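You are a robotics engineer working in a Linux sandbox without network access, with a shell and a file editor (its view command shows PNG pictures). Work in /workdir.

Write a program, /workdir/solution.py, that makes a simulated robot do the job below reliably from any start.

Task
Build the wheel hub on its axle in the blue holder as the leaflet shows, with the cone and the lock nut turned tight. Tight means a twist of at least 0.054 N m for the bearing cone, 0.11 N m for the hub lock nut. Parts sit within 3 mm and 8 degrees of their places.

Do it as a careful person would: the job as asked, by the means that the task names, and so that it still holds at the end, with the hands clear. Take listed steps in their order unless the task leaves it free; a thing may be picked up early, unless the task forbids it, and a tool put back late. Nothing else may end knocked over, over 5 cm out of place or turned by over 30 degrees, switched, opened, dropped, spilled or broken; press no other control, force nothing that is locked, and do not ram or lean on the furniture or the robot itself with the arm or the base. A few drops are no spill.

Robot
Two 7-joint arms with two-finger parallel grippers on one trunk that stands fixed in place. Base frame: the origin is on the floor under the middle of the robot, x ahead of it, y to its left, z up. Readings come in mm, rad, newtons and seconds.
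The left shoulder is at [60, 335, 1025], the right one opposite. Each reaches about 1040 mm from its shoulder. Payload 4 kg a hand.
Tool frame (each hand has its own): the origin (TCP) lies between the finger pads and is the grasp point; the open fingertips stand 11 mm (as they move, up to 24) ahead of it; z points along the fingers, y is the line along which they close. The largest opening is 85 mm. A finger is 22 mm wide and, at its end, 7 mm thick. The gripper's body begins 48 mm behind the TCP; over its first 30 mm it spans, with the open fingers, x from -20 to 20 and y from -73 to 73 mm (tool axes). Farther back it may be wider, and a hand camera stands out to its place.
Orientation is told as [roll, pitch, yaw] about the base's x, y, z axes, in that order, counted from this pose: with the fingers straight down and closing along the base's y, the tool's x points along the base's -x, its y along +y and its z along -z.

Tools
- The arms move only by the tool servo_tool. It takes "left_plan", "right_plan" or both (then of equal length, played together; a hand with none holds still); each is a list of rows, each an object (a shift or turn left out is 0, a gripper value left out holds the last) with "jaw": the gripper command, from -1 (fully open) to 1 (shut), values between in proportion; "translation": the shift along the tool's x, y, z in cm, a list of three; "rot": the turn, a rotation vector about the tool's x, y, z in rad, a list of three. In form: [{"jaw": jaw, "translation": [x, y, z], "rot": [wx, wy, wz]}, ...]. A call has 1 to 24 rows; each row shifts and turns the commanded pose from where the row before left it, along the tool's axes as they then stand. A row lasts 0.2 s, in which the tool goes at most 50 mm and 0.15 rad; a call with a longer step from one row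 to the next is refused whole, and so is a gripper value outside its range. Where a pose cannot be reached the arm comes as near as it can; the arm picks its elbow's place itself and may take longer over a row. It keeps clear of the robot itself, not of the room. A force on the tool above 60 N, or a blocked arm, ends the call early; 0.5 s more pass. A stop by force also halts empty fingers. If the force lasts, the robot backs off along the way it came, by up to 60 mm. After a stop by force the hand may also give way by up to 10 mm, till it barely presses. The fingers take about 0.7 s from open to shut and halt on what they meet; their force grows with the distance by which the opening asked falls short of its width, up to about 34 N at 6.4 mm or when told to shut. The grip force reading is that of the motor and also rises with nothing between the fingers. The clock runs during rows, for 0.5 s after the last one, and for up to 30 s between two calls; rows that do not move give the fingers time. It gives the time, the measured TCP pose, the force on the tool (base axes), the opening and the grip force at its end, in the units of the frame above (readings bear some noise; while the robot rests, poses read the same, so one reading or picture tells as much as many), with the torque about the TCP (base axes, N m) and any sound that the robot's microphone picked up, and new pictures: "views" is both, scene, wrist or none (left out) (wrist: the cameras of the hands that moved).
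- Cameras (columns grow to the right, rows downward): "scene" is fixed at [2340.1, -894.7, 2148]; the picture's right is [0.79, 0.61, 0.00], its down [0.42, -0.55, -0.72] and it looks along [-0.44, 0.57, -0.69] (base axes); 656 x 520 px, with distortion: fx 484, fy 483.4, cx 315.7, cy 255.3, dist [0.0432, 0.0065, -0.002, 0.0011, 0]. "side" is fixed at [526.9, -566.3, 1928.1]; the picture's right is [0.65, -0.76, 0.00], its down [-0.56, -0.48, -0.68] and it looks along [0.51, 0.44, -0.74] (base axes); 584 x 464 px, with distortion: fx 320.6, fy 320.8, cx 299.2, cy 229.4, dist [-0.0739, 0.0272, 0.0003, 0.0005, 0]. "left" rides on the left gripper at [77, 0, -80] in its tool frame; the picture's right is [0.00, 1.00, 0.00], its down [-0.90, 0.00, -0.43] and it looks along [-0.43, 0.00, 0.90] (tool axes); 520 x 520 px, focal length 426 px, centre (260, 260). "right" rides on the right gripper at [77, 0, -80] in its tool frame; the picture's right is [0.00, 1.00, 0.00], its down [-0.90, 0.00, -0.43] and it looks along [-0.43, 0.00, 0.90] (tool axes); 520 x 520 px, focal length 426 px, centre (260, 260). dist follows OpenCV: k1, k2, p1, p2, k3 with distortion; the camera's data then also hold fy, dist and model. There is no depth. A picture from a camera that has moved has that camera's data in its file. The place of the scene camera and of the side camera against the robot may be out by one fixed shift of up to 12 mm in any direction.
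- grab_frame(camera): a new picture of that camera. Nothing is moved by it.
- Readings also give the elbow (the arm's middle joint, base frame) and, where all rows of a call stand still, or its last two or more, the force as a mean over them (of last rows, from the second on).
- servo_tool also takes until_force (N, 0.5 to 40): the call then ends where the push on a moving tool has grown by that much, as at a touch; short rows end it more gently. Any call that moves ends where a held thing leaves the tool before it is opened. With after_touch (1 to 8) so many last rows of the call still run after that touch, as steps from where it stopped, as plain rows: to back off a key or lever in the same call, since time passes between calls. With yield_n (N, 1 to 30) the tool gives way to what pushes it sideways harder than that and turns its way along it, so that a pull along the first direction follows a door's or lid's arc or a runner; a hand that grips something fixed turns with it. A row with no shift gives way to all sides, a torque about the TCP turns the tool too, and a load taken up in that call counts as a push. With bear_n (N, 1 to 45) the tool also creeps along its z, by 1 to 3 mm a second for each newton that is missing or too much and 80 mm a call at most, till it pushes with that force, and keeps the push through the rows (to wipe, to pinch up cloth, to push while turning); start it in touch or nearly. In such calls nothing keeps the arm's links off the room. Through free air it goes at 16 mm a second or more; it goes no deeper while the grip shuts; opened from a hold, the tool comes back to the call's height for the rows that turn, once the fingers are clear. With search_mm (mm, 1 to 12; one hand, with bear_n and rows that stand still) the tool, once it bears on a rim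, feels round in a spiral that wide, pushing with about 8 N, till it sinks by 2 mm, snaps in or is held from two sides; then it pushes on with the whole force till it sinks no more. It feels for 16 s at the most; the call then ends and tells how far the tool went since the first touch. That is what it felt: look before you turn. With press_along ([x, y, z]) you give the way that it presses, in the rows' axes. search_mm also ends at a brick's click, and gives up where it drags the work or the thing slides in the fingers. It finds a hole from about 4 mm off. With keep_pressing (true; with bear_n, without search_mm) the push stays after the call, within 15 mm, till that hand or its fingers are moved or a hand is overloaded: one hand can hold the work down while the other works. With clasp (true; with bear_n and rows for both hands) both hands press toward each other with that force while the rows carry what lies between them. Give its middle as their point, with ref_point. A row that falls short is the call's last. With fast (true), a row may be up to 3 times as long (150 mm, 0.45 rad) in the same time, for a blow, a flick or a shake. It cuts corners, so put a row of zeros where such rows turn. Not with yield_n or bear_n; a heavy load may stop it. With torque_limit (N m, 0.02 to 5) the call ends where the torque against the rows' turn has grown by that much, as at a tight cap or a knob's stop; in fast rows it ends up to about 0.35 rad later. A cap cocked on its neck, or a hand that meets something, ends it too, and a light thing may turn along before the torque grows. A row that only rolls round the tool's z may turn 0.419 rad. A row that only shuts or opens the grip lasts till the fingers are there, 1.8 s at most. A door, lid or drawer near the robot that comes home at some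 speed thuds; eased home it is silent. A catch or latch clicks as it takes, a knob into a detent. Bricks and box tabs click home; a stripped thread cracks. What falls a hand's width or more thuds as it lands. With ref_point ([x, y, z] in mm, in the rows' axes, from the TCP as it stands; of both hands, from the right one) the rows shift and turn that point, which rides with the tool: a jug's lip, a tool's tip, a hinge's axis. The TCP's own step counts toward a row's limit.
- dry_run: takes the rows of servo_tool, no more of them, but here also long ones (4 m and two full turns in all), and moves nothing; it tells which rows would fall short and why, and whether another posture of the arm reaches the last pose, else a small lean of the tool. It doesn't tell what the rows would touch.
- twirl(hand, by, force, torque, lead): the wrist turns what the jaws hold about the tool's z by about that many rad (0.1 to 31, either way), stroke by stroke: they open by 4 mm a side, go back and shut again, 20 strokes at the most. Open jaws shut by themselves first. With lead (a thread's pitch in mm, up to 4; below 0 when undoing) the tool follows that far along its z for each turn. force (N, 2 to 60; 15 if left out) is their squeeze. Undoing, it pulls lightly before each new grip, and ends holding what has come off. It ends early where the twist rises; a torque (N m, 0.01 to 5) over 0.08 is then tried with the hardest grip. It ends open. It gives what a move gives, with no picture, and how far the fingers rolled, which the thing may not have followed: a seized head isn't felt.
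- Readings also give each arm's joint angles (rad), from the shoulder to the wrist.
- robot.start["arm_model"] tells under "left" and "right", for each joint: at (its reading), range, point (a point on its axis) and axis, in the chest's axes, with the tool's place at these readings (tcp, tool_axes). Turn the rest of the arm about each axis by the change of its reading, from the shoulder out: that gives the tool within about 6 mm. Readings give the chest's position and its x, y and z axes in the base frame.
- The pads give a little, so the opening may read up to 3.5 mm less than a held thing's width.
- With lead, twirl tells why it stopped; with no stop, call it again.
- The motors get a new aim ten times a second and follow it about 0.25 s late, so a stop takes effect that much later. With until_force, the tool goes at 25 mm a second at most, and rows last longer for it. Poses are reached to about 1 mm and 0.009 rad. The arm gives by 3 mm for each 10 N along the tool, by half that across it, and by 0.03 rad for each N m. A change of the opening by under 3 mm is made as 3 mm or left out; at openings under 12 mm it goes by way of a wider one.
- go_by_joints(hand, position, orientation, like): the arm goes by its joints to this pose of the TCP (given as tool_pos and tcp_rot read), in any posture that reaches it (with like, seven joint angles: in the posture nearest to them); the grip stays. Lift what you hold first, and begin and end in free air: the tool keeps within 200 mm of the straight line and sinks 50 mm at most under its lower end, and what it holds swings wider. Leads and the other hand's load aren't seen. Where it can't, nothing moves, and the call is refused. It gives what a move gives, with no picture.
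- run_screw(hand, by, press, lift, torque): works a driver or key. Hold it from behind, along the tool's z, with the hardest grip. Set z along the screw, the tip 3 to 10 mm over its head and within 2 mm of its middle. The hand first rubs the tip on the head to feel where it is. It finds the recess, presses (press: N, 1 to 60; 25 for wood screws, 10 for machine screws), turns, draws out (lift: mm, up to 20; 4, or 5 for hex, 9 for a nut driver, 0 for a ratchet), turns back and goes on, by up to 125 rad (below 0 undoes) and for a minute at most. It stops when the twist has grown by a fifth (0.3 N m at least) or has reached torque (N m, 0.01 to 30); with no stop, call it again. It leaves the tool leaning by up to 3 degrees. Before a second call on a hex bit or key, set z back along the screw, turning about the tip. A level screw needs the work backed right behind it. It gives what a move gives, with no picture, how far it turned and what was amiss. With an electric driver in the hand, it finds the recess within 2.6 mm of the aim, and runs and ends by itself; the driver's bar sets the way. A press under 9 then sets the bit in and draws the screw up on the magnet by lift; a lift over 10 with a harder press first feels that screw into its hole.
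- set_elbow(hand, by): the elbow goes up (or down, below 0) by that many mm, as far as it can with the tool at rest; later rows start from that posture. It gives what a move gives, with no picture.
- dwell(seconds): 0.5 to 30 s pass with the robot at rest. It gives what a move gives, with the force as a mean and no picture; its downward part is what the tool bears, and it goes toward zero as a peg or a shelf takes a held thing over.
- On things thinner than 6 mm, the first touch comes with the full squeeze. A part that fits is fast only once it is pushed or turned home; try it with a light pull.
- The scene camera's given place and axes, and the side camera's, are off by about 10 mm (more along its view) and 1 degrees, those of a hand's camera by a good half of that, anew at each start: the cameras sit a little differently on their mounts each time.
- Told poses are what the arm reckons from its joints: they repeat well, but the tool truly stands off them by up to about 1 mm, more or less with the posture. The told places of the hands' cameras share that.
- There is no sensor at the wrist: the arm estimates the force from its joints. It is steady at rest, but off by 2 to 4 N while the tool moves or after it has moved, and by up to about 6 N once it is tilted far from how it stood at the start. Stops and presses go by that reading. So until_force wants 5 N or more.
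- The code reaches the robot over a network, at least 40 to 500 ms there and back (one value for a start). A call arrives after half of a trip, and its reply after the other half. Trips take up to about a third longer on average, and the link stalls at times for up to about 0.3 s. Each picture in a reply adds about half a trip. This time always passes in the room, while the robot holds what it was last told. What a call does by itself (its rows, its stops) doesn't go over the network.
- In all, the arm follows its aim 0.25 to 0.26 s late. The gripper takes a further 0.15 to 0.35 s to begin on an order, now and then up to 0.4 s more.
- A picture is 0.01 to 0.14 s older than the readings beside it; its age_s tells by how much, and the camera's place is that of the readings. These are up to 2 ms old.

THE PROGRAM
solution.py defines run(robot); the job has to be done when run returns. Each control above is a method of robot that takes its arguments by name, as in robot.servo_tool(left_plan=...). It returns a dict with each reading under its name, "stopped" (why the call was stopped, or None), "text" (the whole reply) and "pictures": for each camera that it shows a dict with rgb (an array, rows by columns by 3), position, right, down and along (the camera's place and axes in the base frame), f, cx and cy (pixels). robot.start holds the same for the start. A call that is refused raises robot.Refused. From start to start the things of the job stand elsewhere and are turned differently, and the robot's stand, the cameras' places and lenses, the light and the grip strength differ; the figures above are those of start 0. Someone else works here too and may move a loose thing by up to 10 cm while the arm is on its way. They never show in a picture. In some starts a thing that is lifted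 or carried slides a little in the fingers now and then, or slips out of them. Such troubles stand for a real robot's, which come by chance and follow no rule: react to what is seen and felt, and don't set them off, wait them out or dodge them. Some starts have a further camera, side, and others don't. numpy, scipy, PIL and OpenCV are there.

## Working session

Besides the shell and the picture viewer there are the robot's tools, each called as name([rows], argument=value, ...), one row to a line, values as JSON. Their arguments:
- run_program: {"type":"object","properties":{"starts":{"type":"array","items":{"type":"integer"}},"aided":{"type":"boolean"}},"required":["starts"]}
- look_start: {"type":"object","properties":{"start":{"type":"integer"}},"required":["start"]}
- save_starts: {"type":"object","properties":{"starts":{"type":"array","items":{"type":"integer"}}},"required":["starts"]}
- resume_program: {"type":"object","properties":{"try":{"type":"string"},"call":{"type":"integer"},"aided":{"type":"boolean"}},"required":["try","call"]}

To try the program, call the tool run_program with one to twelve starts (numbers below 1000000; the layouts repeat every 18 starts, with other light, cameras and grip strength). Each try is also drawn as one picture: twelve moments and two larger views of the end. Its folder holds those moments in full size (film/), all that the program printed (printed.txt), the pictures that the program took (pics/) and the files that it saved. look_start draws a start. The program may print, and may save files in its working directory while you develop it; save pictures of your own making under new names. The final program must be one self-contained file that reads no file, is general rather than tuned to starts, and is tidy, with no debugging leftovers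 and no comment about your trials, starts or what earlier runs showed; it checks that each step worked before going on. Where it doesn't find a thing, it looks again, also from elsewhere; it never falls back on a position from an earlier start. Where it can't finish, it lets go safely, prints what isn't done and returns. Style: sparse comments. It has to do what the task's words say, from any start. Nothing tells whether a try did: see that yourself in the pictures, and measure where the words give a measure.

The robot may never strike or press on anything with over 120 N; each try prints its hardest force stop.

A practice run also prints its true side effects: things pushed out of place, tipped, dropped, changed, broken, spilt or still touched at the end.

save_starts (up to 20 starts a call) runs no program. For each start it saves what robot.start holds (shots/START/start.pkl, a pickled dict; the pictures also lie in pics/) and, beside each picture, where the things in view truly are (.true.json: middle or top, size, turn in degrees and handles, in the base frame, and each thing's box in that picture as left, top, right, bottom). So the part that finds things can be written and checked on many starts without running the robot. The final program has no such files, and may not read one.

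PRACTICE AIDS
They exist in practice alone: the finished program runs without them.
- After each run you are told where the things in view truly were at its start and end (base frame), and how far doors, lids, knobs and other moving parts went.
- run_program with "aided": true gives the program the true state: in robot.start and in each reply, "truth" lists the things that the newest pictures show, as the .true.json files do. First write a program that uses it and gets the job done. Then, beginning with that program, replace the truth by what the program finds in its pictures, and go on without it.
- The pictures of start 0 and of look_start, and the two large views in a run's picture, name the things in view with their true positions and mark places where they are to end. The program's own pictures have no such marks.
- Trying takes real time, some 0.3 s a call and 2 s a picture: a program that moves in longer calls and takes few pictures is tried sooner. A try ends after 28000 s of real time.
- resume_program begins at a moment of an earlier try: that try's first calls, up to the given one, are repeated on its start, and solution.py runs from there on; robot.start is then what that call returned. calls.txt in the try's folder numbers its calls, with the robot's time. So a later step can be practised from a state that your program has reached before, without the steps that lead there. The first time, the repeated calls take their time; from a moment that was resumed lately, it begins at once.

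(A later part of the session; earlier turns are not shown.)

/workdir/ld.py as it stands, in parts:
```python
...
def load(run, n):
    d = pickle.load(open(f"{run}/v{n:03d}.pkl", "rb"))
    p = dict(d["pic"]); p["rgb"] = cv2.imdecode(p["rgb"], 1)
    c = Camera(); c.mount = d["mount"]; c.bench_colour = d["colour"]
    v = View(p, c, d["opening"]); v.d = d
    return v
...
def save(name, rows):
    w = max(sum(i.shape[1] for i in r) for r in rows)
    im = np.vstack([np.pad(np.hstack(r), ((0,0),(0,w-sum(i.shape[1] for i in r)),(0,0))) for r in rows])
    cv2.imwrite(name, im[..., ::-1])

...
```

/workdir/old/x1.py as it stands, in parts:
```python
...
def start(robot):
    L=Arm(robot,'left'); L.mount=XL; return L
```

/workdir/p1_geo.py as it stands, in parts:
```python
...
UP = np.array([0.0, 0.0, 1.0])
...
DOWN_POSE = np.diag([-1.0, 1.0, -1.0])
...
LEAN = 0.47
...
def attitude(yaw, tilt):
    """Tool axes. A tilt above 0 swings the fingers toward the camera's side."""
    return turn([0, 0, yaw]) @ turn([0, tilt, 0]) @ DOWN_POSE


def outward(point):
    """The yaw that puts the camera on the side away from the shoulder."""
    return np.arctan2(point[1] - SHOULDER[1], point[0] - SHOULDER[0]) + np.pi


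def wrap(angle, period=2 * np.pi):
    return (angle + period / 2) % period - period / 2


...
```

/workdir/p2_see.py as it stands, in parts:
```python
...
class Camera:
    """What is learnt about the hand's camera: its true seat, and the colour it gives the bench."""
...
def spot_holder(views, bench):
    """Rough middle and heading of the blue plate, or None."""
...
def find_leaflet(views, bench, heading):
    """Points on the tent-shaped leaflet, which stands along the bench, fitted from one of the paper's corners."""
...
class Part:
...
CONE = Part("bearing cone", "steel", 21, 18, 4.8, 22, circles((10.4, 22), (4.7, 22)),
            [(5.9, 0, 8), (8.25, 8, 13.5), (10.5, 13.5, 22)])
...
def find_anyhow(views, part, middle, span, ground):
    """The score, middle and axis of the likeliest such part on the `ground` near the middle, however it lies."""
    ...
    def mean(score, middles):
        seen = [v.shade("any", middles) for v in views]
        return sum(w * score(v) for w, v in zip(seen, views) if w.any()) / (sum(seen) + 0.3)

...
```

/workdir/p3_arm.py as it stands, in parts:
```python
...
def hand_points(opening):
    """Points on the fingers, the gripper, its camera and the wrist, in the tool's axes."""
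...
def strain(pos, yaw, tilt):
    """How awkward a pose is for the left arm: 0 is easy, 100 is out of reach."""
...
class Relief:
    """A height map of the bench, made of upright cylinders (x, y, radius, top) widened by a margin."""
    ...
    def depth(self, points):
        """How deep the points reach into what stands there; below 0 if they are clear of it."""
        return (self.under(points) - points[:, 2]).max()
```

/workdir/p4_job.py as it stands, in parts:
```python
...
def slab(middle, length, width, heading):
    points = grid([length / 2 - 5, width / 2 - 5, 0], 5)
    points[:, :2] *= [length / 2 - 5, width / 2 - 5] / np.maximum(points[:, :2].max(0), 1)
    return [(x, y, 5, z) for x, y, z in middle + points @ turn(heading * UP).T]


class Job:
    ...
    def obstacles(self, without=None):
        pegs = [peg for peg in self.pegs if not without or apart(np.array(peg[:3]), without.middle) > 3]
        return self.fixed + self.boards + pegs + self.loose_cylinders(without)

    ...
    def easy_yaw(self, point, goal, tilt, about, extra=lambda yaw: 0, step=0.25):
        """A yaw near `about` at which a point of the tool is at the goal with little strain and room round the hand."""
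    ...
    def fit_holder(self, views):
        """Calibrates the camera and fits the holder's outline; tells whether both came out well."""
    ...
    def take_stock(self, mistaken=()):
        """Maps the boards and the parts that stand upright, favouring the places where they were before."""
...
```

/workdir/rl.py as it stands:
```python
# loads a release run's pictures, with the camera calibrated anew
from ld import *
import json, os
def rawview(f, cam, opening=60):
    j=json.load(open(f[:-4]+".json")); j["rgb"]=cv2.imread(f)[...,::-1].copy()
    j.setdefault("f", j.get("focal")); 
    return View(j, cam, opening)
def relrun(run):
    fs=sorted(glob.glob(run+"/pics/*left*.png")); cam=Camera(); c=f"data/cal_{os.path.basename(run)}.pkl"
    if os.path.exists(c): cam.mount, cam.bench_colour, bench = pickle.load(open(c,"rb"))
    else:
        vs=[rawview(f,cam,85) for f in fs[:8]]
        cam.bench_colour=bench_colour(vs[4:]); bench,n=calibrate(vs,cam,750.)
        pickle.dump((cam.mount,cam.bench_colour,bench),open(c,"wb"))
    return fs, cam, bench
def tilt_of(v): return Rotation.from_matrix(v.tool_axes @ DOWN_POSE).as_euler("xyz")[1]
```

View /workdir/v/fin_b.png

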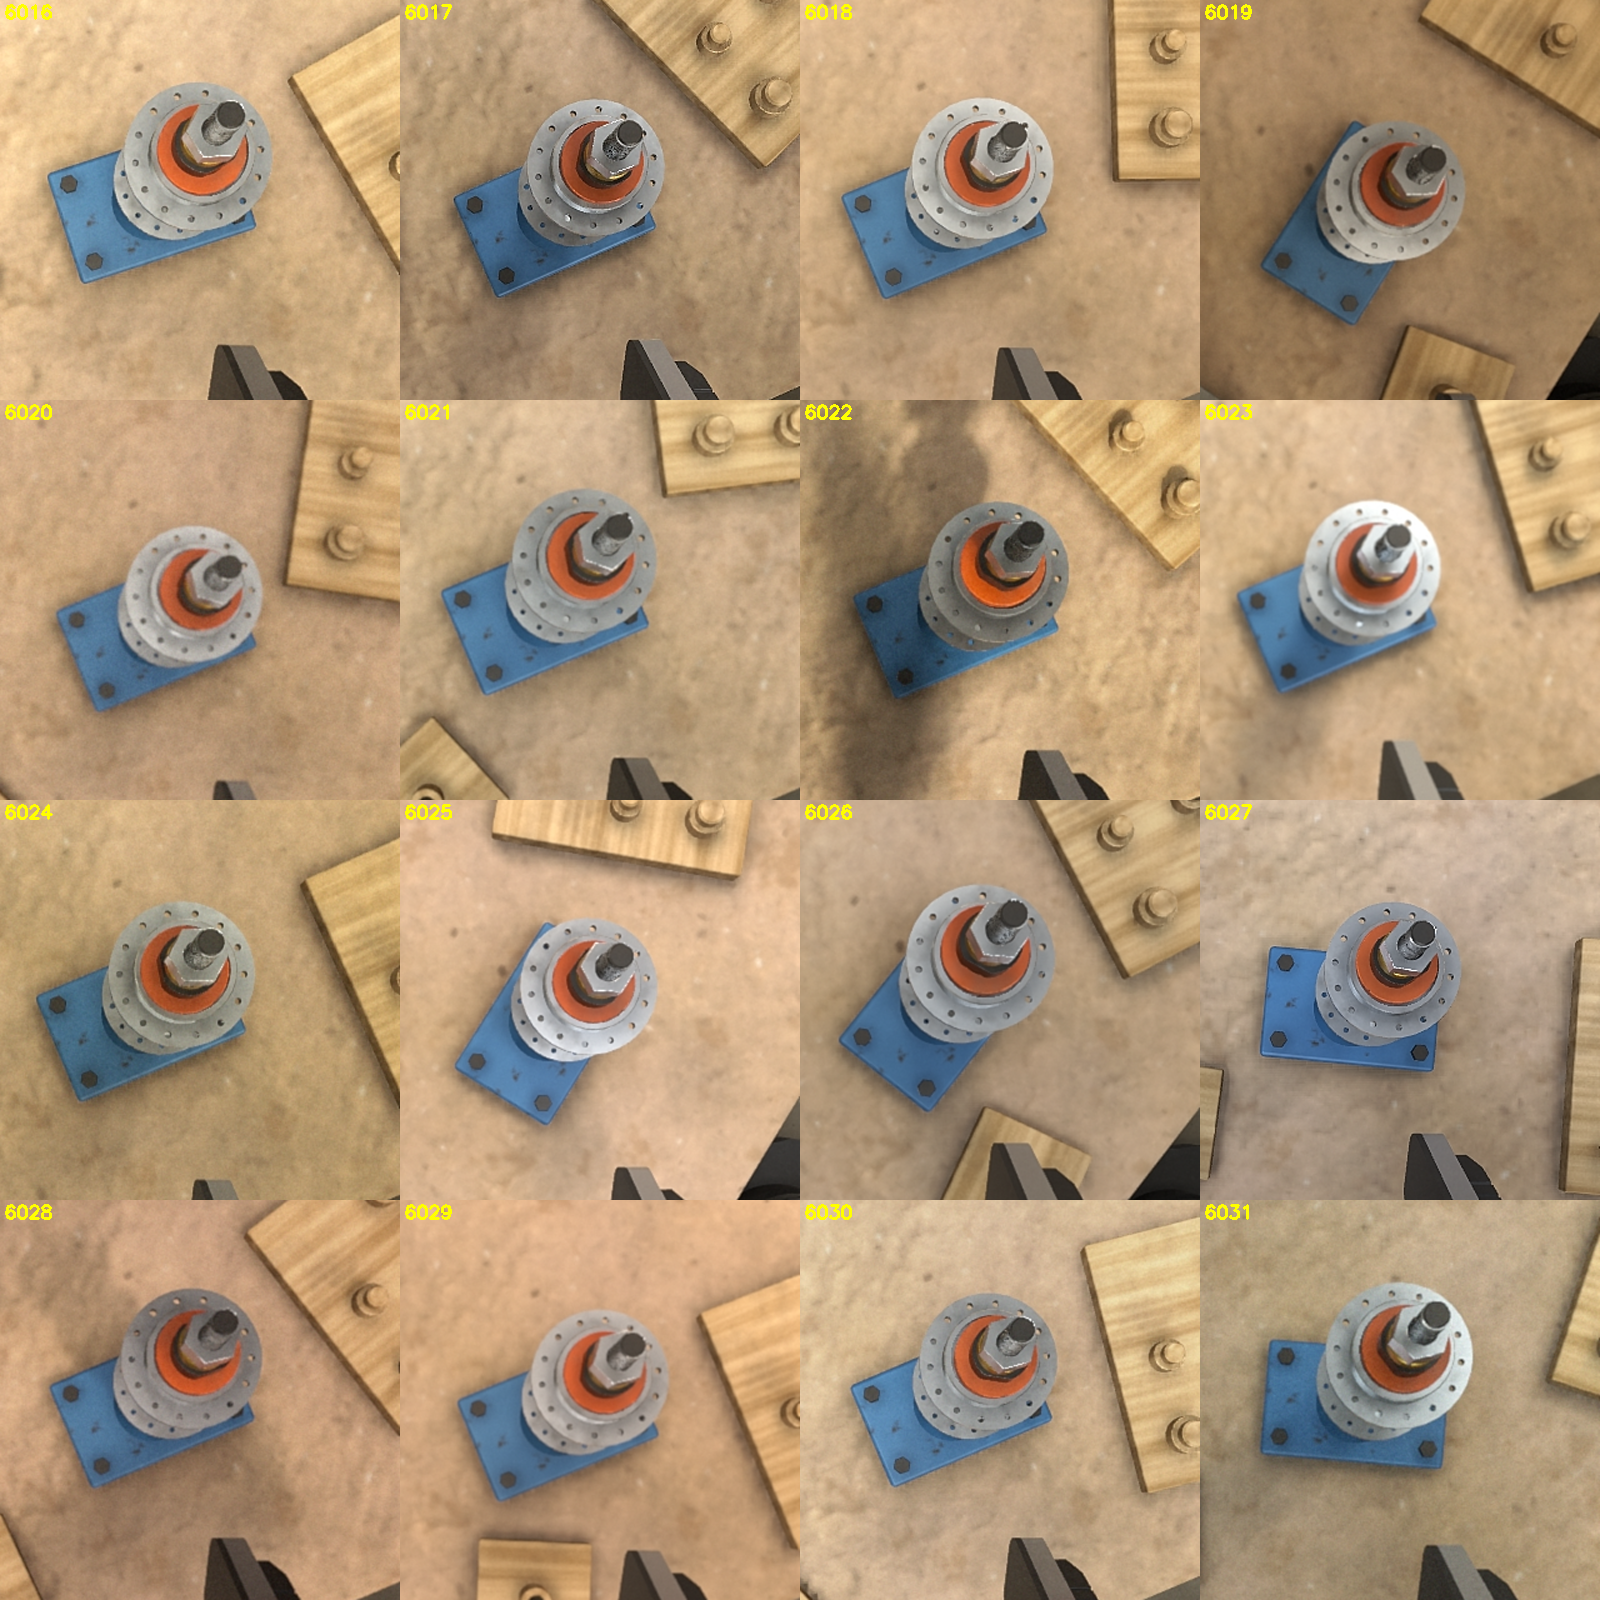

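View /workdir/v/cs_044_start6031.png

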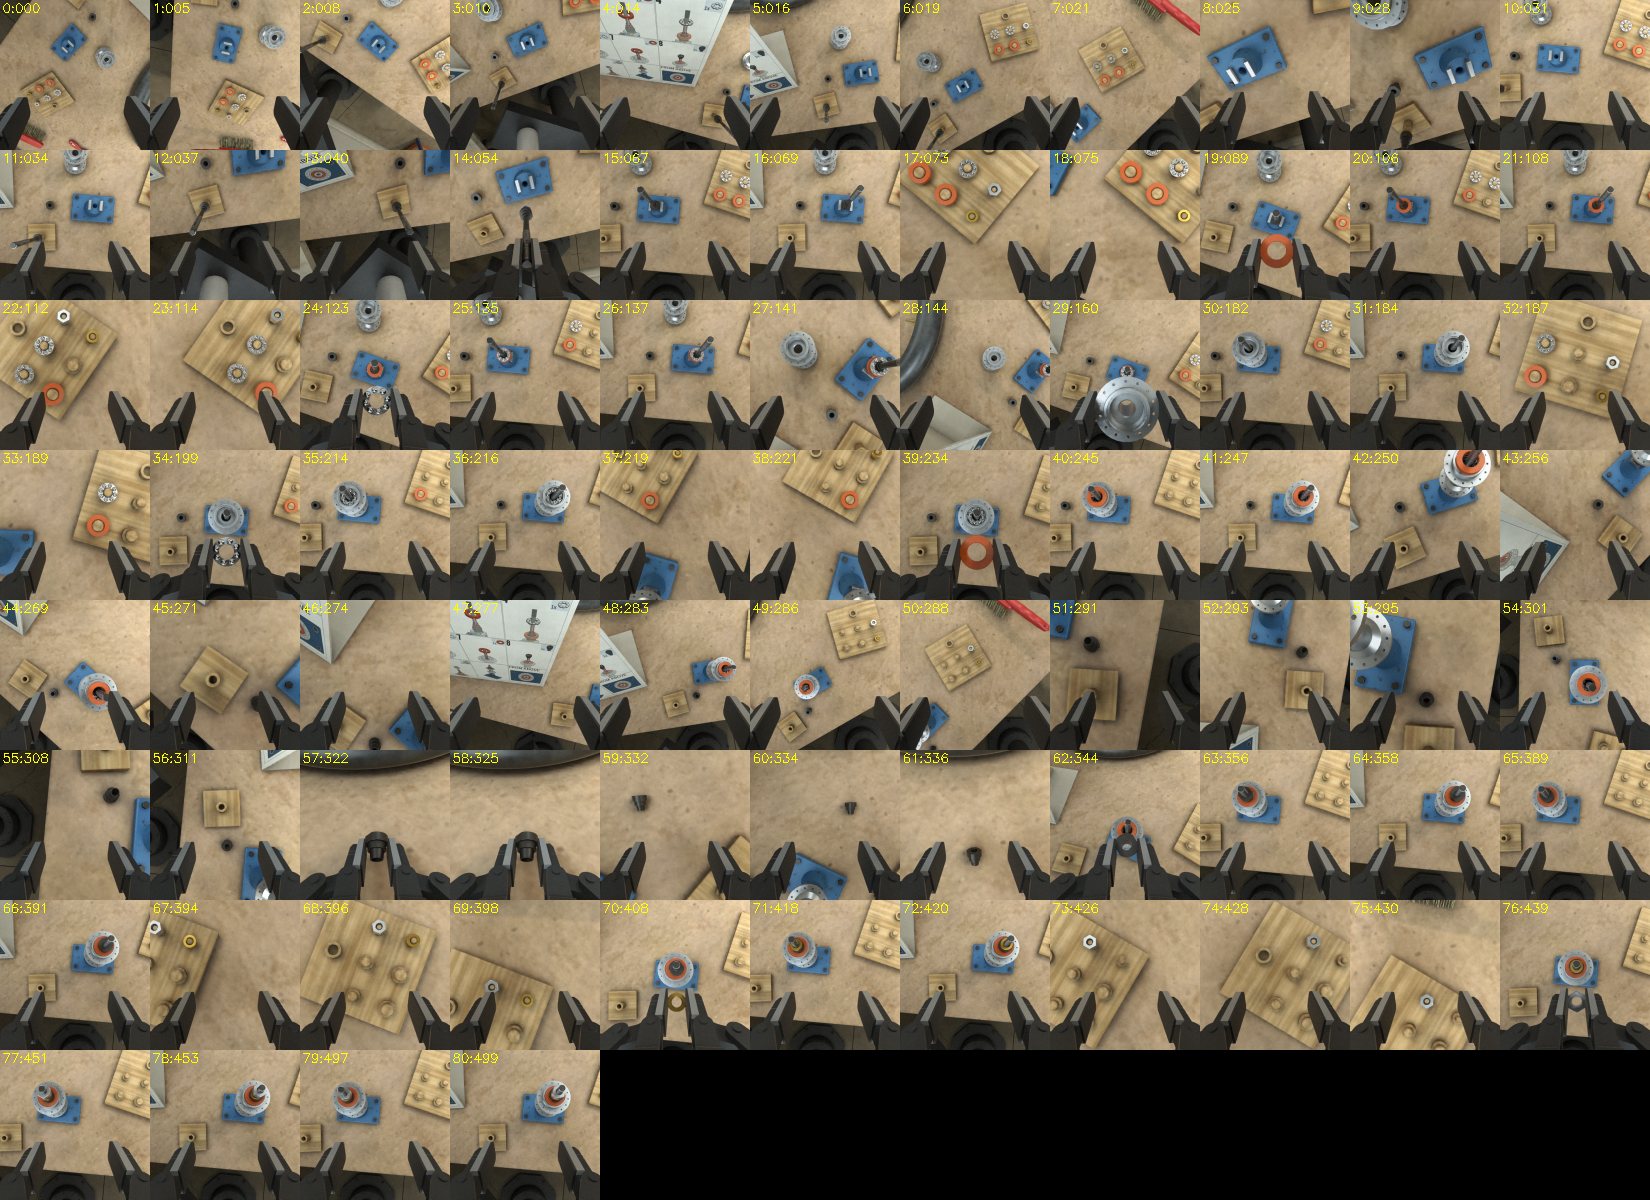

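View /workdir/v/cs_044_start6027.png

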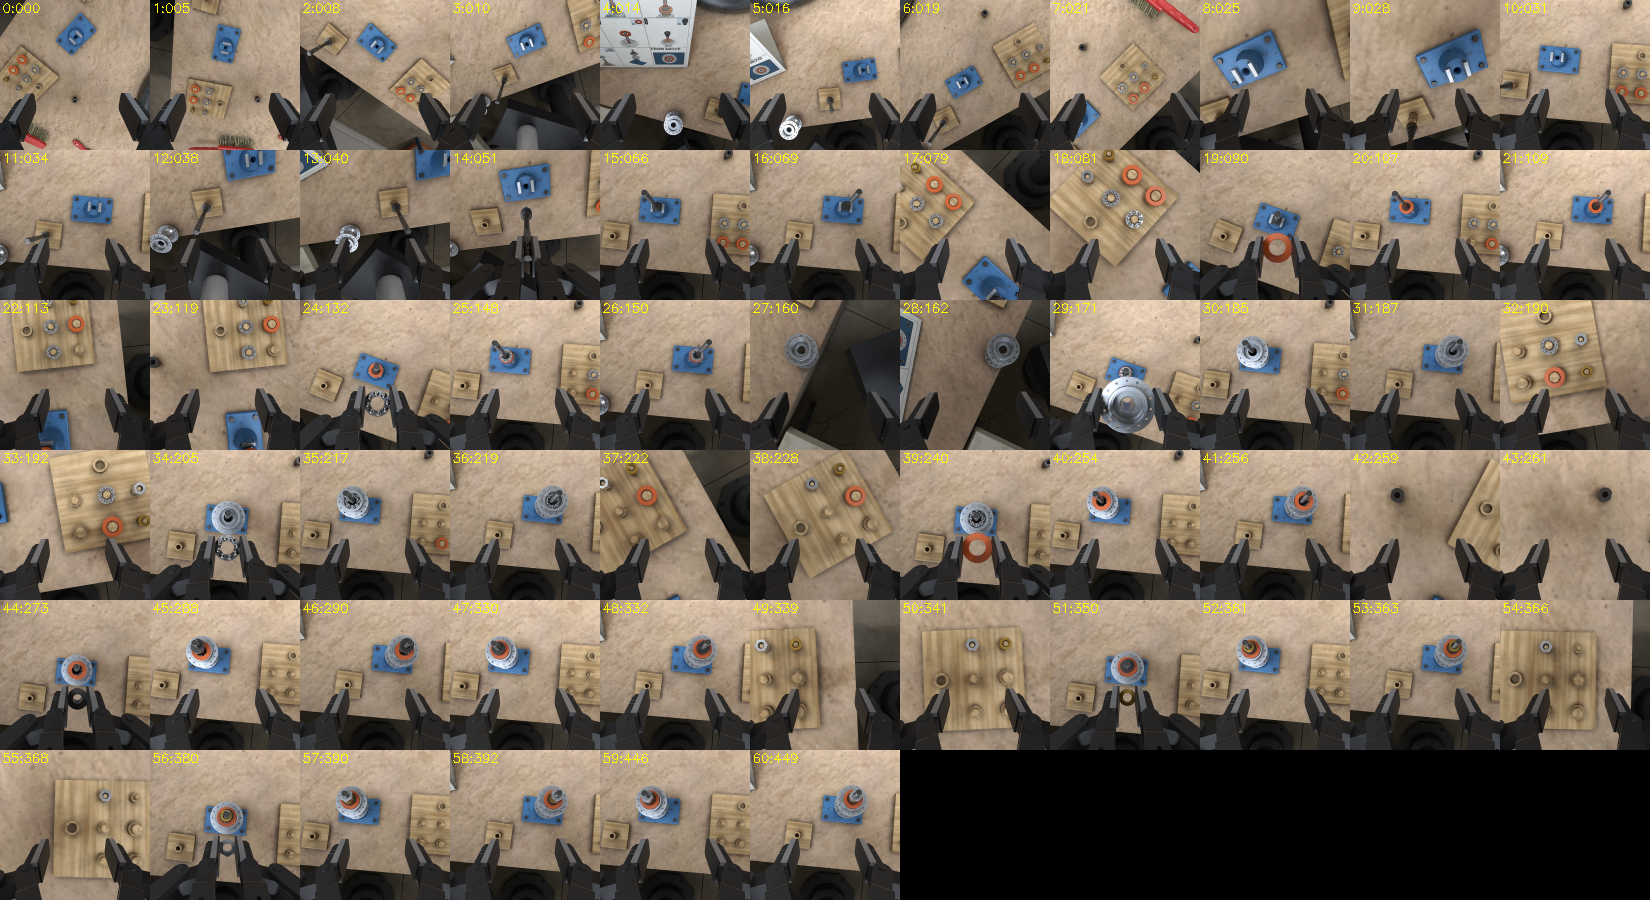

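```bash
cd /workdir && cat > t25.py <<'EOF'
from rl import *
import sys
def reljob(run):
    fs,cam,bench=relrun(run)
    vs=[rawview(f,cam,85) for f in fs[:8]]
    class R: start=pickle.load(open("shots/0/start.pkl","rb"))
    j=Job(R()); j.camera=cam; j.bench=bench; j.above=vs[-4:]
    j.holder,heading=spot_holder(vs,bench)
    left = outward(j.holder) - np.pi / 2
    j.heading = left + wrap(heading - left, np.pi)
    j.fit_holder(vs)
    j.leaflet=find_leaflet(vs, j.bench, j.heading); j.fixed = [(x, y, 9, z + 12) for x, y, z in j.leaflet]
    j.fixed += slab(j.holder + 10 * UP, 110, 70, j.heading) + [(*j.holder[:2], 19, j.bench + 49)]
    j.take_stock(); j.base=j.holder+27*UP; j.tip=j.base+146*UP; j.arm.opening=60
    j.hub_yaw=j.easy_yaw(np.zeros(3), j.tip, LEAN, outward(j.tip))
    return j,fs,vs
if __name__=="__main__":
    for run in sys.argv[1:]:
        j,fs,vs=reljob(run)
        print(run, "holder",j.holder, "leaflet", j.leaflet.mean(0), "hub_yaw", round(j.hub_yaw-outward(j.tip),2))
        relief, points = Relief(j.obstacles(), j.bench, 15), hand_points(60)
        print("   ", [(round(d,2), round(strain(j.tip, outward(j.tip)+d, LEAN)), round(relief.depth(j.tip+points@attitude(outward(j.tip)+d,LEAN).T))) for d in np.arange(-1.5,1.6,0.25)])
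EOF
python3 t25.py runs/044_start6027 runs/042_start6009 runs/044_start6031 runs/042_start6013 runs/044_start6026 runs/044_start6025 runs/043_start6019
```

```text
runs/044_start6027 holder [449.51 491.94 750.81] leaflet [164.73 878.97 876.24] hub_yaw -0.5
    [(np.float64(-1.5), 3, -103), (np.float64(-1.25), 2, -103), (np.float64(-1.0), 2, -103), (np.float64(-0.75), 2, -103), (np.float64(-0.5), 1, -103), (np.float64(-0.25), 5, -103), (np.float64(0.0), 8, -103), (np.float64(0.25), 5, -103), (np.float64(0.5), 1, -103), (np.float64(0.75), 2, -103), (np.float64(1.0), 2, -103), (np.float64(1.25), 2, -103), (np.float64(1.5), 3, -103)]
runs/042_start6009 holder [448.84 490.55 749.57] leaflet [164.78 876.29 875.01] hub_yaw -0.5
    [(np.float64(-1.5), 3, -103), (np.float64(-1.25), 2, -103), (np.float64(-1.0), 2, -103), (np.float64(-0.75), 2, -103), (np.float64(-0.5), 1, -103), (np.float64(-0.25), 5, -103), (np.float64(0.0), 8, -103), (np.float64(0.25), 5, -103), (np.float64(0.5), 1, -103), (np.float64(0.75), 2, -103), (np.float64(1.0), 2, -103), (np.float64(1.25), 2, -103), (np.float64(1.5), 3, -103)]
runs/044_start6031 holder [447.38 491.43 749.87] leaflet [179.06 829.74 875.3 ] hub_yaw -0.5
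    [(np.float64(-1.5), 3, -103), (np.float64(-1.25), 2, -103), (np.float64(-1.0), 2, -103), (np.float64(-0.75), 2, -103), (np.float64(-0.5), 1, -103), (np.float64(-0.25), 5, -103), (np.float64(0.0), 8, -103), (np.float64(0.25), 5, -103), (np.float64(0.5), 1, -103), (np.float64(0.75), 2, -103), (np.float64(1.0), 2, -103), (np.float64(1.25), 2, -103), (np.float64(1.5), 3, -103)]
runs/042_start6013 holder [449.88 491.34 749.83] leaflet [181.26 830.18 875.26] hub_yaw 0.5
    [(np.float64(-1.5), 3, -103), (np.float64(-1.25), 2, -103), (np.float64(-1.0), 2, -103), (np.float64(-0.75), 2, -103), (np.float64(-0.5), 1, -103), (np.float64(-0.25), 5, -103), (np.float64(0.0), 8, -103), (np.float64(0.25), 5, -103), (np.float64(0.5), 1, -103), (np.float64(0.75), 1, -103), (np.float64(1.0), 2, -103), (np.float64(1.25), 2, -103), (np.float64(1.5), 3, -103)]
runs/044_start6026 holder [449.18 492.38 749.57] leaflet [155.5  922.76 875.01] hub_yaw 0.5
    [(np.float64(-1.5), 3, -103), (np.float64(-1.25), 2, -103), (np.float64(-1.0), 2, -94), (np.float64(-0.75), 2, -64), (np.float64(-0.5), 1, -64), (np.float64(-0.25), 5, -85), (np.float64(0.0), 8, -85), (np.float64(0.25), 5, -64), (np.float64(0.5), 1, -64), (np.float64(0.75), 1, -94), (np.float64(1.0), 2, -103), (np.float64(1.25), 2, -103), (np.float64(1.5), 3, -103)]
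runs/044_start6025 holder [485.21 455.07 749.55] leaflet [282.95 808.03 874.99] hub_yaw -0.5
    [(np.float64(-1.5), 3, -103), (np.float64(-1.25), 2, -103), (np.float64(-1.0), 2, -103), (np.float64(-0.75), 2, -103), (np.float64(-0.5), 1, -103), (np.float64(-0.25), 4, -103), (np.float64(0.0), 7, -103), (np.float64(0.25), 4, -103), (np.float64(0.5), 1, -103), (np.float64(0.75), 2, -103), (np.float64(1.0), 2, -103), (np.float64(1.25), 2, -103), (np.float64(1.5), 3, -103)]
runs/043_start6019 holder [482.82 456.42 749.64] leaflet [295.07 762.35 875.07] hub_yaw -0.5
    [(np.float64(-1.5), 3, -48), (np.float64(-1.25), 2, -27), (np.float64(-1.0), 2, -83), (np.float64(-0.75), 2, -103), (np.float64(-0.5), 1, -61), (np.float64(-0.25), 4, -83), (np.float64(0.0), 8, -83), (np.float64(0.25), 4, -83), (np.float64(0.5), 1, -61), (np.float64(0.75), 2, -103), (np.float64(1.0), 2, -103), (np.float64(1.25), 2, -103), (np.float64(1.5), 3, -103)]
```

```bash
cd /workdir && cat > t26.py <<'EOF'
from rl import *
import json
for run in sorted(glob.glob("runs/04[1-4]*")):
    fs=sorted(glob.glob(run+"/pics/*left*.png")); cam=Camera()
    v=rawview(fs[-1],cam); yaw=Rotation.from_matrix(v.tool_axes @ DOWN_POSE).as_euler("xyz")[2]
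    tip=np.array([665,80,900.]) if v.tcp[1]<300 else np.array([465,475,900.])
    calls=open(run+"/calls.txt").read()
    print(run, int(run[-4:])%18, round(wrap(yaw-outward(tip)),2), calls.count("go_by_joints"), [l.split()[0] for l in calls.split("\n") if "go_by" in l])
EOF
python3 t26.py; grep -c UNWIND runs/0[34]*/log.txt | grep -v ":0"
```

```text
runs/041_start6000 6 -0.0 0 []
runs/041_start6001 7 -0.56 0 []
runs/041_start6002 8 -0.0 0 []
runs/041_start6003 9 0.01 0 []
runs/041_start6004 10 0.0 0 []
runs/041_start6005 11 -0.0 0 []
runs/041_start6006 12 -0.0 0 []
runs/041_start6007 13 -0.55 0 []
runs/042_start6008 14 -0.46 0 []
runs/042_start6009 15 -0.46 0 []
runs/042_start6010 16 0.0 0 []
runs/042_start6011 17 -0.0 0 []
runs/042_start6012 0 -0.0 0 []
runs/042_start6013 1 -0.45 0 []
runs/042_start6014 2 0.07 0 []
runs/042_start6015 3 -0.01 0 []
runs/043_start6016 4 0.07 0 []
runs/043_start6017 5 -0.0 0 []
runs/043_start6018 6 -0.0 0 []
runs/043_start6019 7 -0.55 1 ['282']
runs/043_start6020 8 0.0 0 []
runs/043_start6021 9 0.0 0 []
runs/043_start6022 10 -0.0 0 []
runs/043_start6023 11 -0.0 0 []
runs/044_start6024 12 -0.0 0 []
runs/044_start6025 13 -0.55 0 []
runs/044_start6026 14 -0.45 0 []
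runs/044_start6027 15 0.55 6 ['58', '92', '126', '188', '288', '344']
runs/044_start6028 16 0.0 0 []
runs/044_start6029 17 -0.0 0 []
runs/044_start6030 0 0.01 0 []
runs/044_start6031 1 0.55 5 ['146', '214', '239', '260', '371']
runs/033_start3006/log.txt:1
runs/033_start3007/log.txt:5
runs/033_start3020/log.txt:7
runs/033_start3022/log.txt:1
runs/034_start4000/log.txt:4
runs/034_start4009/log.txt:5
runs/034_start4010/log.txt:11
runs/034_start4013/log.txt:1
runs/040_start5005/log.txt:1
runs/040_start5065/log.txt:1
```

```bash
cd /workdir && cat > t27.py <<'EOF'
from rl import *
from t25 import reljob
j,fs,vs=reljob("runs/044_start6031")
V={i:rawview(fs[i],j.camera,60) for i in range(40,62)}
for ids,g in (((42,43),[369,566,760]),((44,45,46),[369,566,760]),((44,45,46),[385,505,760]),((51,52,53),[385,505,760]),((54,55,56),[385,505,760])):
    print(ids, find_anyhow([V[i] for i in ids], CONE, np.array(g,float), 45, Relief([],j.bench,0)))
rows=[[cv2.resize(V[i].rgb,(400,400)) for i in r] for r in ((42,43,44,45),(51,52,53,54),(55,56,57,59))]
save("v/c6031.png",rows)
EOF
python3 t27.py; sed -n 208,275p runs/044_start6031/calls.txt | tr '\n' ';'
```

```text
(42, 43) (np.float64(1.8030245304107666), array([367.58, 565.76, 762.18]), array([-0.02, -0.03,  1.  ]))
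(44, 45, 46) (np.float64(0.5319355726242065), array([393.83, 508.91, 770.43]), array([ 0.11, -0.26, -0.96]))
(44, 45, 46) (np.float64(1.4354878664016724), array([360.  , 481.17, 772.35]), array([0.34, 0.27, 0.9 ]))
(51, 52, 53) (np.float64(1.3330751657485962), array([357.72, 480.49, 761.96]), array([ 0.04, -0.04, -1.  ]))
(54, 55, 56) (np.float64(1.4656145572662354), array([359.09, 480.07, 762.78]), array([-0.01,  0.01, -1.  ]))
208 384.9 s grab_frame;209 386.3 s servo_tool;210 388.7 s servo_tool;211 388.7 s grab_frame;212 391.2 s servo_tool;213 395.4 s servo_tool;214 402.4 s go_by_joints;215 407.4 s servo_tool;216 407.4 s grab_frame;217 409.2 s servo_tool;218 411.8 s servo_tool;219 413.0 s servo_tool;220 414.2 s servo_tool;221 416.6 s servo_tool;222 418.3 s servo_tool;223 420.1 s servo_tool;224 421.7 s servo_tool;225 423.6 s servo_tool;226 425.1 s servo_tool;227 430.1 s servo_tool;228 430.2 s grab_frame;229 432.7 s servo_tool;230 432.7 s grab_frame;231 435.0 s servo_tool;232 435.1 s grab_frame;233 438.4 s servo_tool;234 441.5 s servo_tool;235 441.6 s grab_frame;236 443.0 s servo_tool;237 448.4 s servo_tool;238 449.2 s servo_tool;239 453.0 s go_by_joints;240 457.2 s servo_tool;241 457.3 s grab_frame;242 460.2 s servo_tool;243 460.2 s grab_frame;244 463.1 s servo_tool;245 463.2 s grab_frame;246 468.7 s servo_tool;247 473.3 s servo_tool;248 473.4 s grab_frame;249 475.9 s servo_tool;250 475.9 s grab_frame;251 478.2 s servo_tool;252 478.3 s grab_frame;253 482.1 s servo_tool;254 484.2 s servo_tool;255 486.0 s servo_tool;256 492.1 s servo_tool;257 492.1 s grab_frame;258 494.4 s servo_tool;259 496.9 s servo_tool;260 511.0 s go_by_joints;261 516.5 s servo_tool;262 519.4 s servo_tool;263 519.5 s grab_frame;264 521.0 s servo_tool;265 523.1 s servo_tool;266 523.2 s grab_frame;267 526.6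 s servo_tool;268 529.6 s servo_tool;269 530.8 s servo_tool;270 534.1 s servo_tool;271 535.9 s servo_tool;272 538.3 s servo_tool;273 541.4 s servo_tool;274 546.8 s servo_tool;275 548.4 s servo_tool;
```

View /workdir/v/c6031.png

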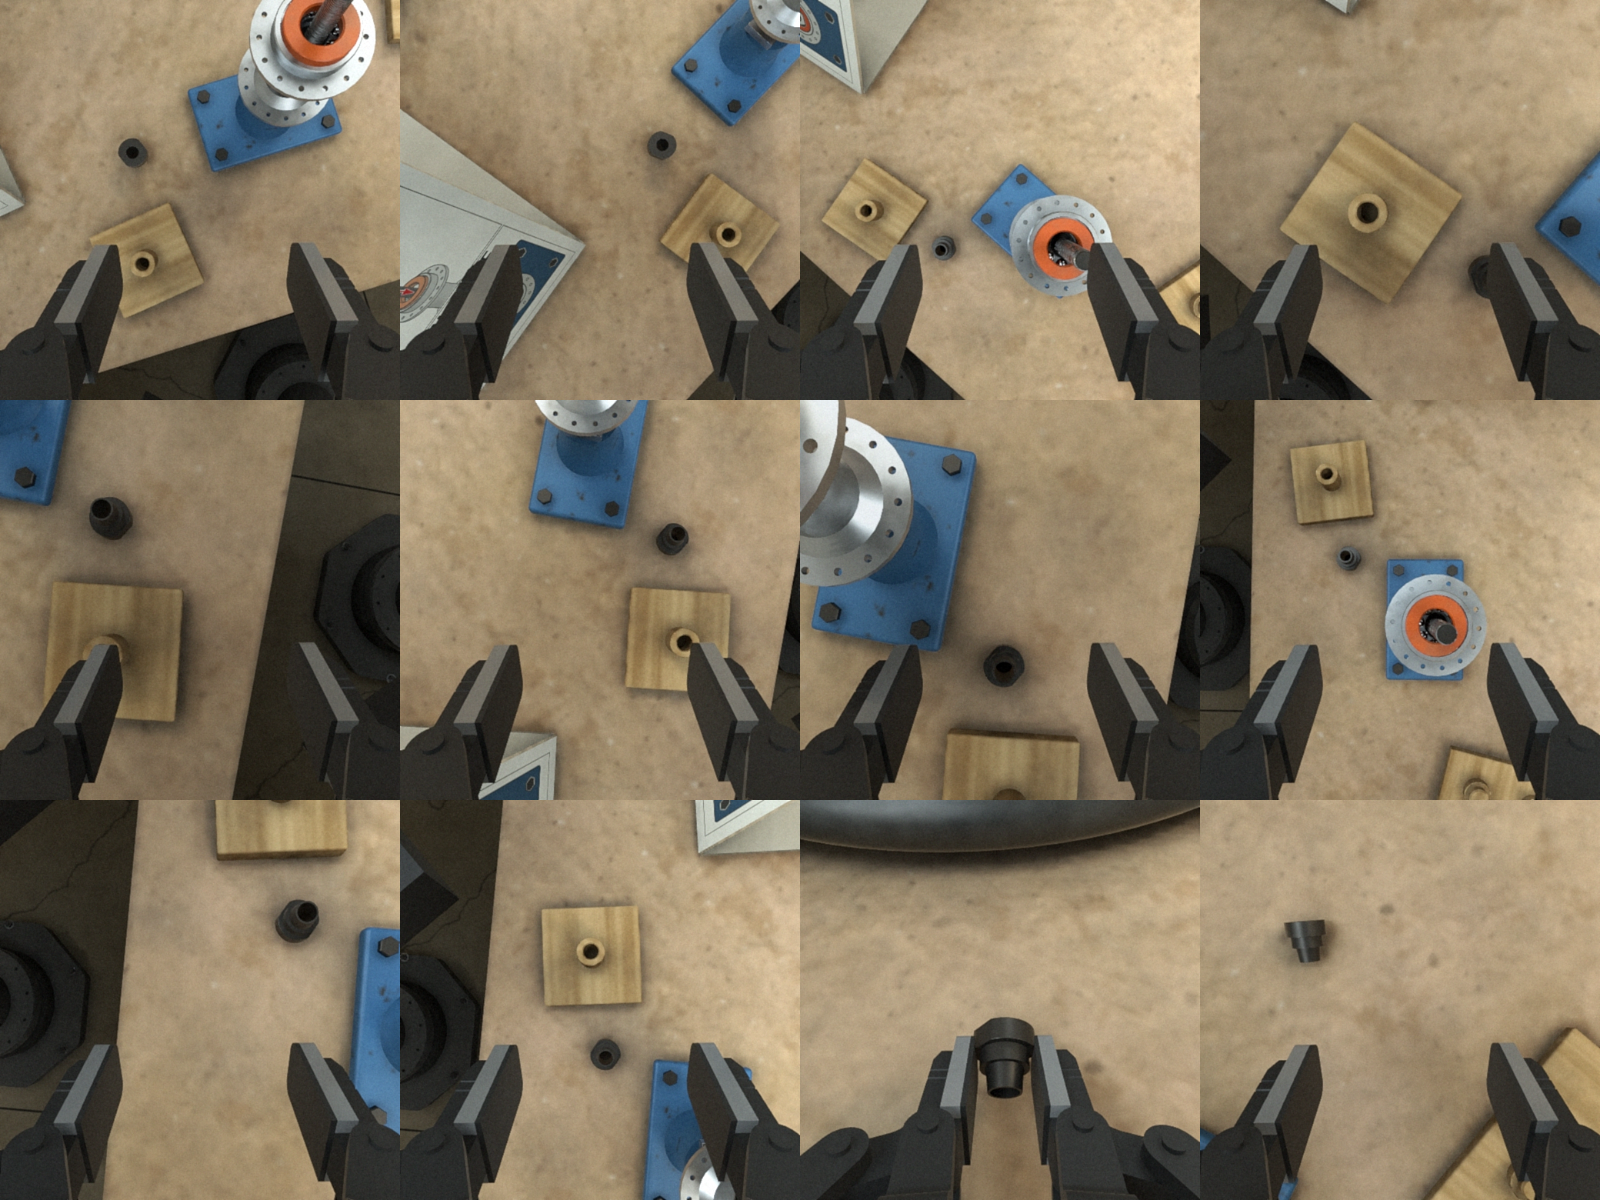

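```bash
cd /workdir && cat > solution.py <<'EOF'
import cv2
def run(robot):
    s = robot.start
    print({k: s[k] for k in ("left_tool_pos", "left_tcp_rot", "left_opening", "stopped")}, s["text"][-300:])
    r = robot.grab_frame(camera="left")
    t = r["truth"]; t = t["things"] if isinstance(t, dict) else t
    for x in t: print(x["name"], x["centre"], x["tilt"])
EOF
```

```text
(no output)
```

resume_program(try="044_start6031", call=221, aided=true)

```text
start 6031: the program ran to its end; ended at 407 s after 1 calls; force stops 0; side effects: none; picture: runs/045_start6031/film.png
truly, at the start (base frame, mm): hub axle middle [299.0, 519.0, 833.0], turned -38.0 degrees; dust ring middle [589.0, 417.0, 770.0], turned -59.0 degrees; ball cage middle [632.0, 442.0, 771.0], turned -59.0 degrees; hub shell middle [490.0, 611.0, 783.0], turned -67.0 degrees; ball cage middle [658.0, 400.0, 771.0], turned -59.0 degrees; dust ring middle [615.0, 374.0, 770.0], turned -59.0 degrees; brass spacer middle [641.0, 331.0, 770.0], turned -59.0 degrees; bearing cone middle [369.0, 566.0, 761.0], turned -23.0 degrees; hub lock nut middle [684.0, 357.0, 772.0], turned -59.0 degrees; axle block middle [299.0, 519.0, 764.0], turned -38.0 degrees; hub parts board middle [658.0, 400.0, 762.0], turned -59.0 degrees
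truly, at the end (base frame, mm): hub axle middle [448.0, 491.0, 850.0], turned -45.0 degrees; dust ring middle [589.0, 417.0, 770.0], turned -59.0 degrees; ball cage middle [632.0, 443.0, 771.0], turned -59.0 degrees; hub shell middle [448.0, 491.0, 850.0], turned 3.0 degrees; ball cage middle [448.0, 491.0, 823.0], turned 26.0 degrees; dust ring middle [448.0, 491.0, 816.0], turned -65.0 degrees; bearing cone middle [369.0, 566.0, 761.0], turned -23.0 degrees; axle block middle [299.0, 519.0, 764.0], turned -38.0 degrees; leaflet middle [183.0, 831.0, 883.0], turned -37.0 degrees; hub parts board middle [657.0, 400.0, 762.0], turned -59.0 degrees
{'left_tool_pos': [365.1, 565.7, 787.2], 'left_tcp_rot': [0.0, 0.469, 3.128], 'left_opening': 34.7, 'stopped': None}  85.1
right_grip_force: 0.1
right_joint angles: [-1.375, 0.639, -1.801, 1.585, 0.625, 1.696, 2.751]
right_elbow: [95.0, -574.0, 1366.1]
left joints allow a turn about the tool's z of: [0.349, -6.283]
chest position: [-0.2, -0.1, 1024.8]
chest axes: [[1.0, 0.0, 0.0], [0.0, 1.0, 0.0], [0.0, 0.0, 1.0]]
hub axle [448.0, 491.0, 850.0] 0
dust ring [589.0, 417.0, 770.0] 0
ball cage [632.0, 443.0, 771.0] 0
hub shell [448.0, 491.0, 850.0] 0
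ball cage [448.0, 491.0, 823.0] 0
dust ring [448.0, 491.0, 816.0] 0
bearing cone [369.0, 566.0, 761.0] 0
axle block [299.0, 519.0, 764.0] 0
leaflet [183.0, 831.0, 883.0] 0
hub parts board [657.0, 400.0, 762.0] 0
```

resume_program(try="044_start6031", call=224, aided=true)

```text
start 6031: the program ran to its end; ended at 412 s after 1 calls; force stops 0; side effects: none; picture: runs/046_start6031/film.png
truly, at the start (base frame, mm): hub axle middle [299.0, 519.0, 833.0], turned -38.0 degrees; dust ring middle [589.0, 417.0, 770.0], turned -59.0 degrees; ball cage middle [632.0, 442.0, 771.0], turned -59.0 degrees; hub shell middle [490.0, 611.0, 783.0], turned -67.0 degrees; ball cage middle [658.0, 400.0, 771.0], turned -59.0 degrees; dust ring middle [615.0, 374.0, 770.0], turned -59.0 degrees; brass spacer middle [641.0, 331.0, 770.0], turned -59.0 degrees; bearing cone middle [369.0, 566.0, 761.0], turned -23.0 degrees; hub lock nut middle [684.0, 357.0, 772.0], turned -59.0 degrees; axle block middle [299.0, 519.0, 764.0], turned -38.0 degrees; hub parts board middle [658.0, 400.0, 762.0], turned -59.0 degrees
truly, at the end (base frame, mm): hub axle middle [448.0, 491.0, 850.0], turned -45.0 degrees; dust ring middle [589.0, 417.0, 770.0], turned -59.0 degrees; ball cage middle [632.0, 443.0, 771.0], turned -59.0 degrees; hub shell middle [448.0, 491.0, 850.0], turned 3.0 degrees; bearing cone middle [369.0, 565.0, 761.0], turned -23.0 degrees; axle block middle [299.0, 519.0, 764.0], turned -38.0 degrees; leaflet middle [183.0, 831.0, 883.0], turned -37.0 degrees; hub parts board middle [657.0, 400.0, 762.0], turned -59.0 degrees
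{'left_tool_pos': [366.7, 566.7, 813.2], 'left_tcp_rot': [0.0, 0.469, 3.128], 'left_opening': 34.7, 'stopped': None}  85.1
right_grip_force: 0.1
right_joint angles: [-1.375, 0.639, -1.801, 1.585, 0.625, 1.696, 2.751]
right_elbow: [95.0, -574.0, 1366.1]
left joints allow a turn about the tool's z of: [0.524, -6.283]
chest position: [-0.2, -0.1, 1024.8]
chest axes: [[1.0, 0.0, 0.0], [0.0, 1.0, 0.0], [0.0, 0.0, 1.0]]
hub axle [448.0, 491.0, 850.0] 0
dust ring [589.0, 417.0, 770.0] 0
ball cage [632.0, 443.0, 771.0] 0
hub shell [448.0, 491.0, 850.0] 0
bearing cone [369.0, 565.0, 761.0] 0
axle block [299.0, 519.0, 764.0] 0
leaflet [183.0, 831.0, 883.0] 0
hub parts board [657.0, 400.0, 762.0] 0
```

```bash
cd /workdir && ls runs/044_start6031/film runs/045_start6031 runs/045_start6031/pics
```

```text
runs/044_start6031/film:
00_0s.png
01_44s.png
02_81s.png
03_123s.png
04_178s.png
05_255s.png
06_352s.png
07_486s.png
08_688s.png
09_838s.png
10_1013s.png
11_1175s.png

runs/045_start6031:
calls.txt
film
film.png
pics
printed.txt
solution.py

runs/045_start6031/pics:
261_left.json
261_left.png
```

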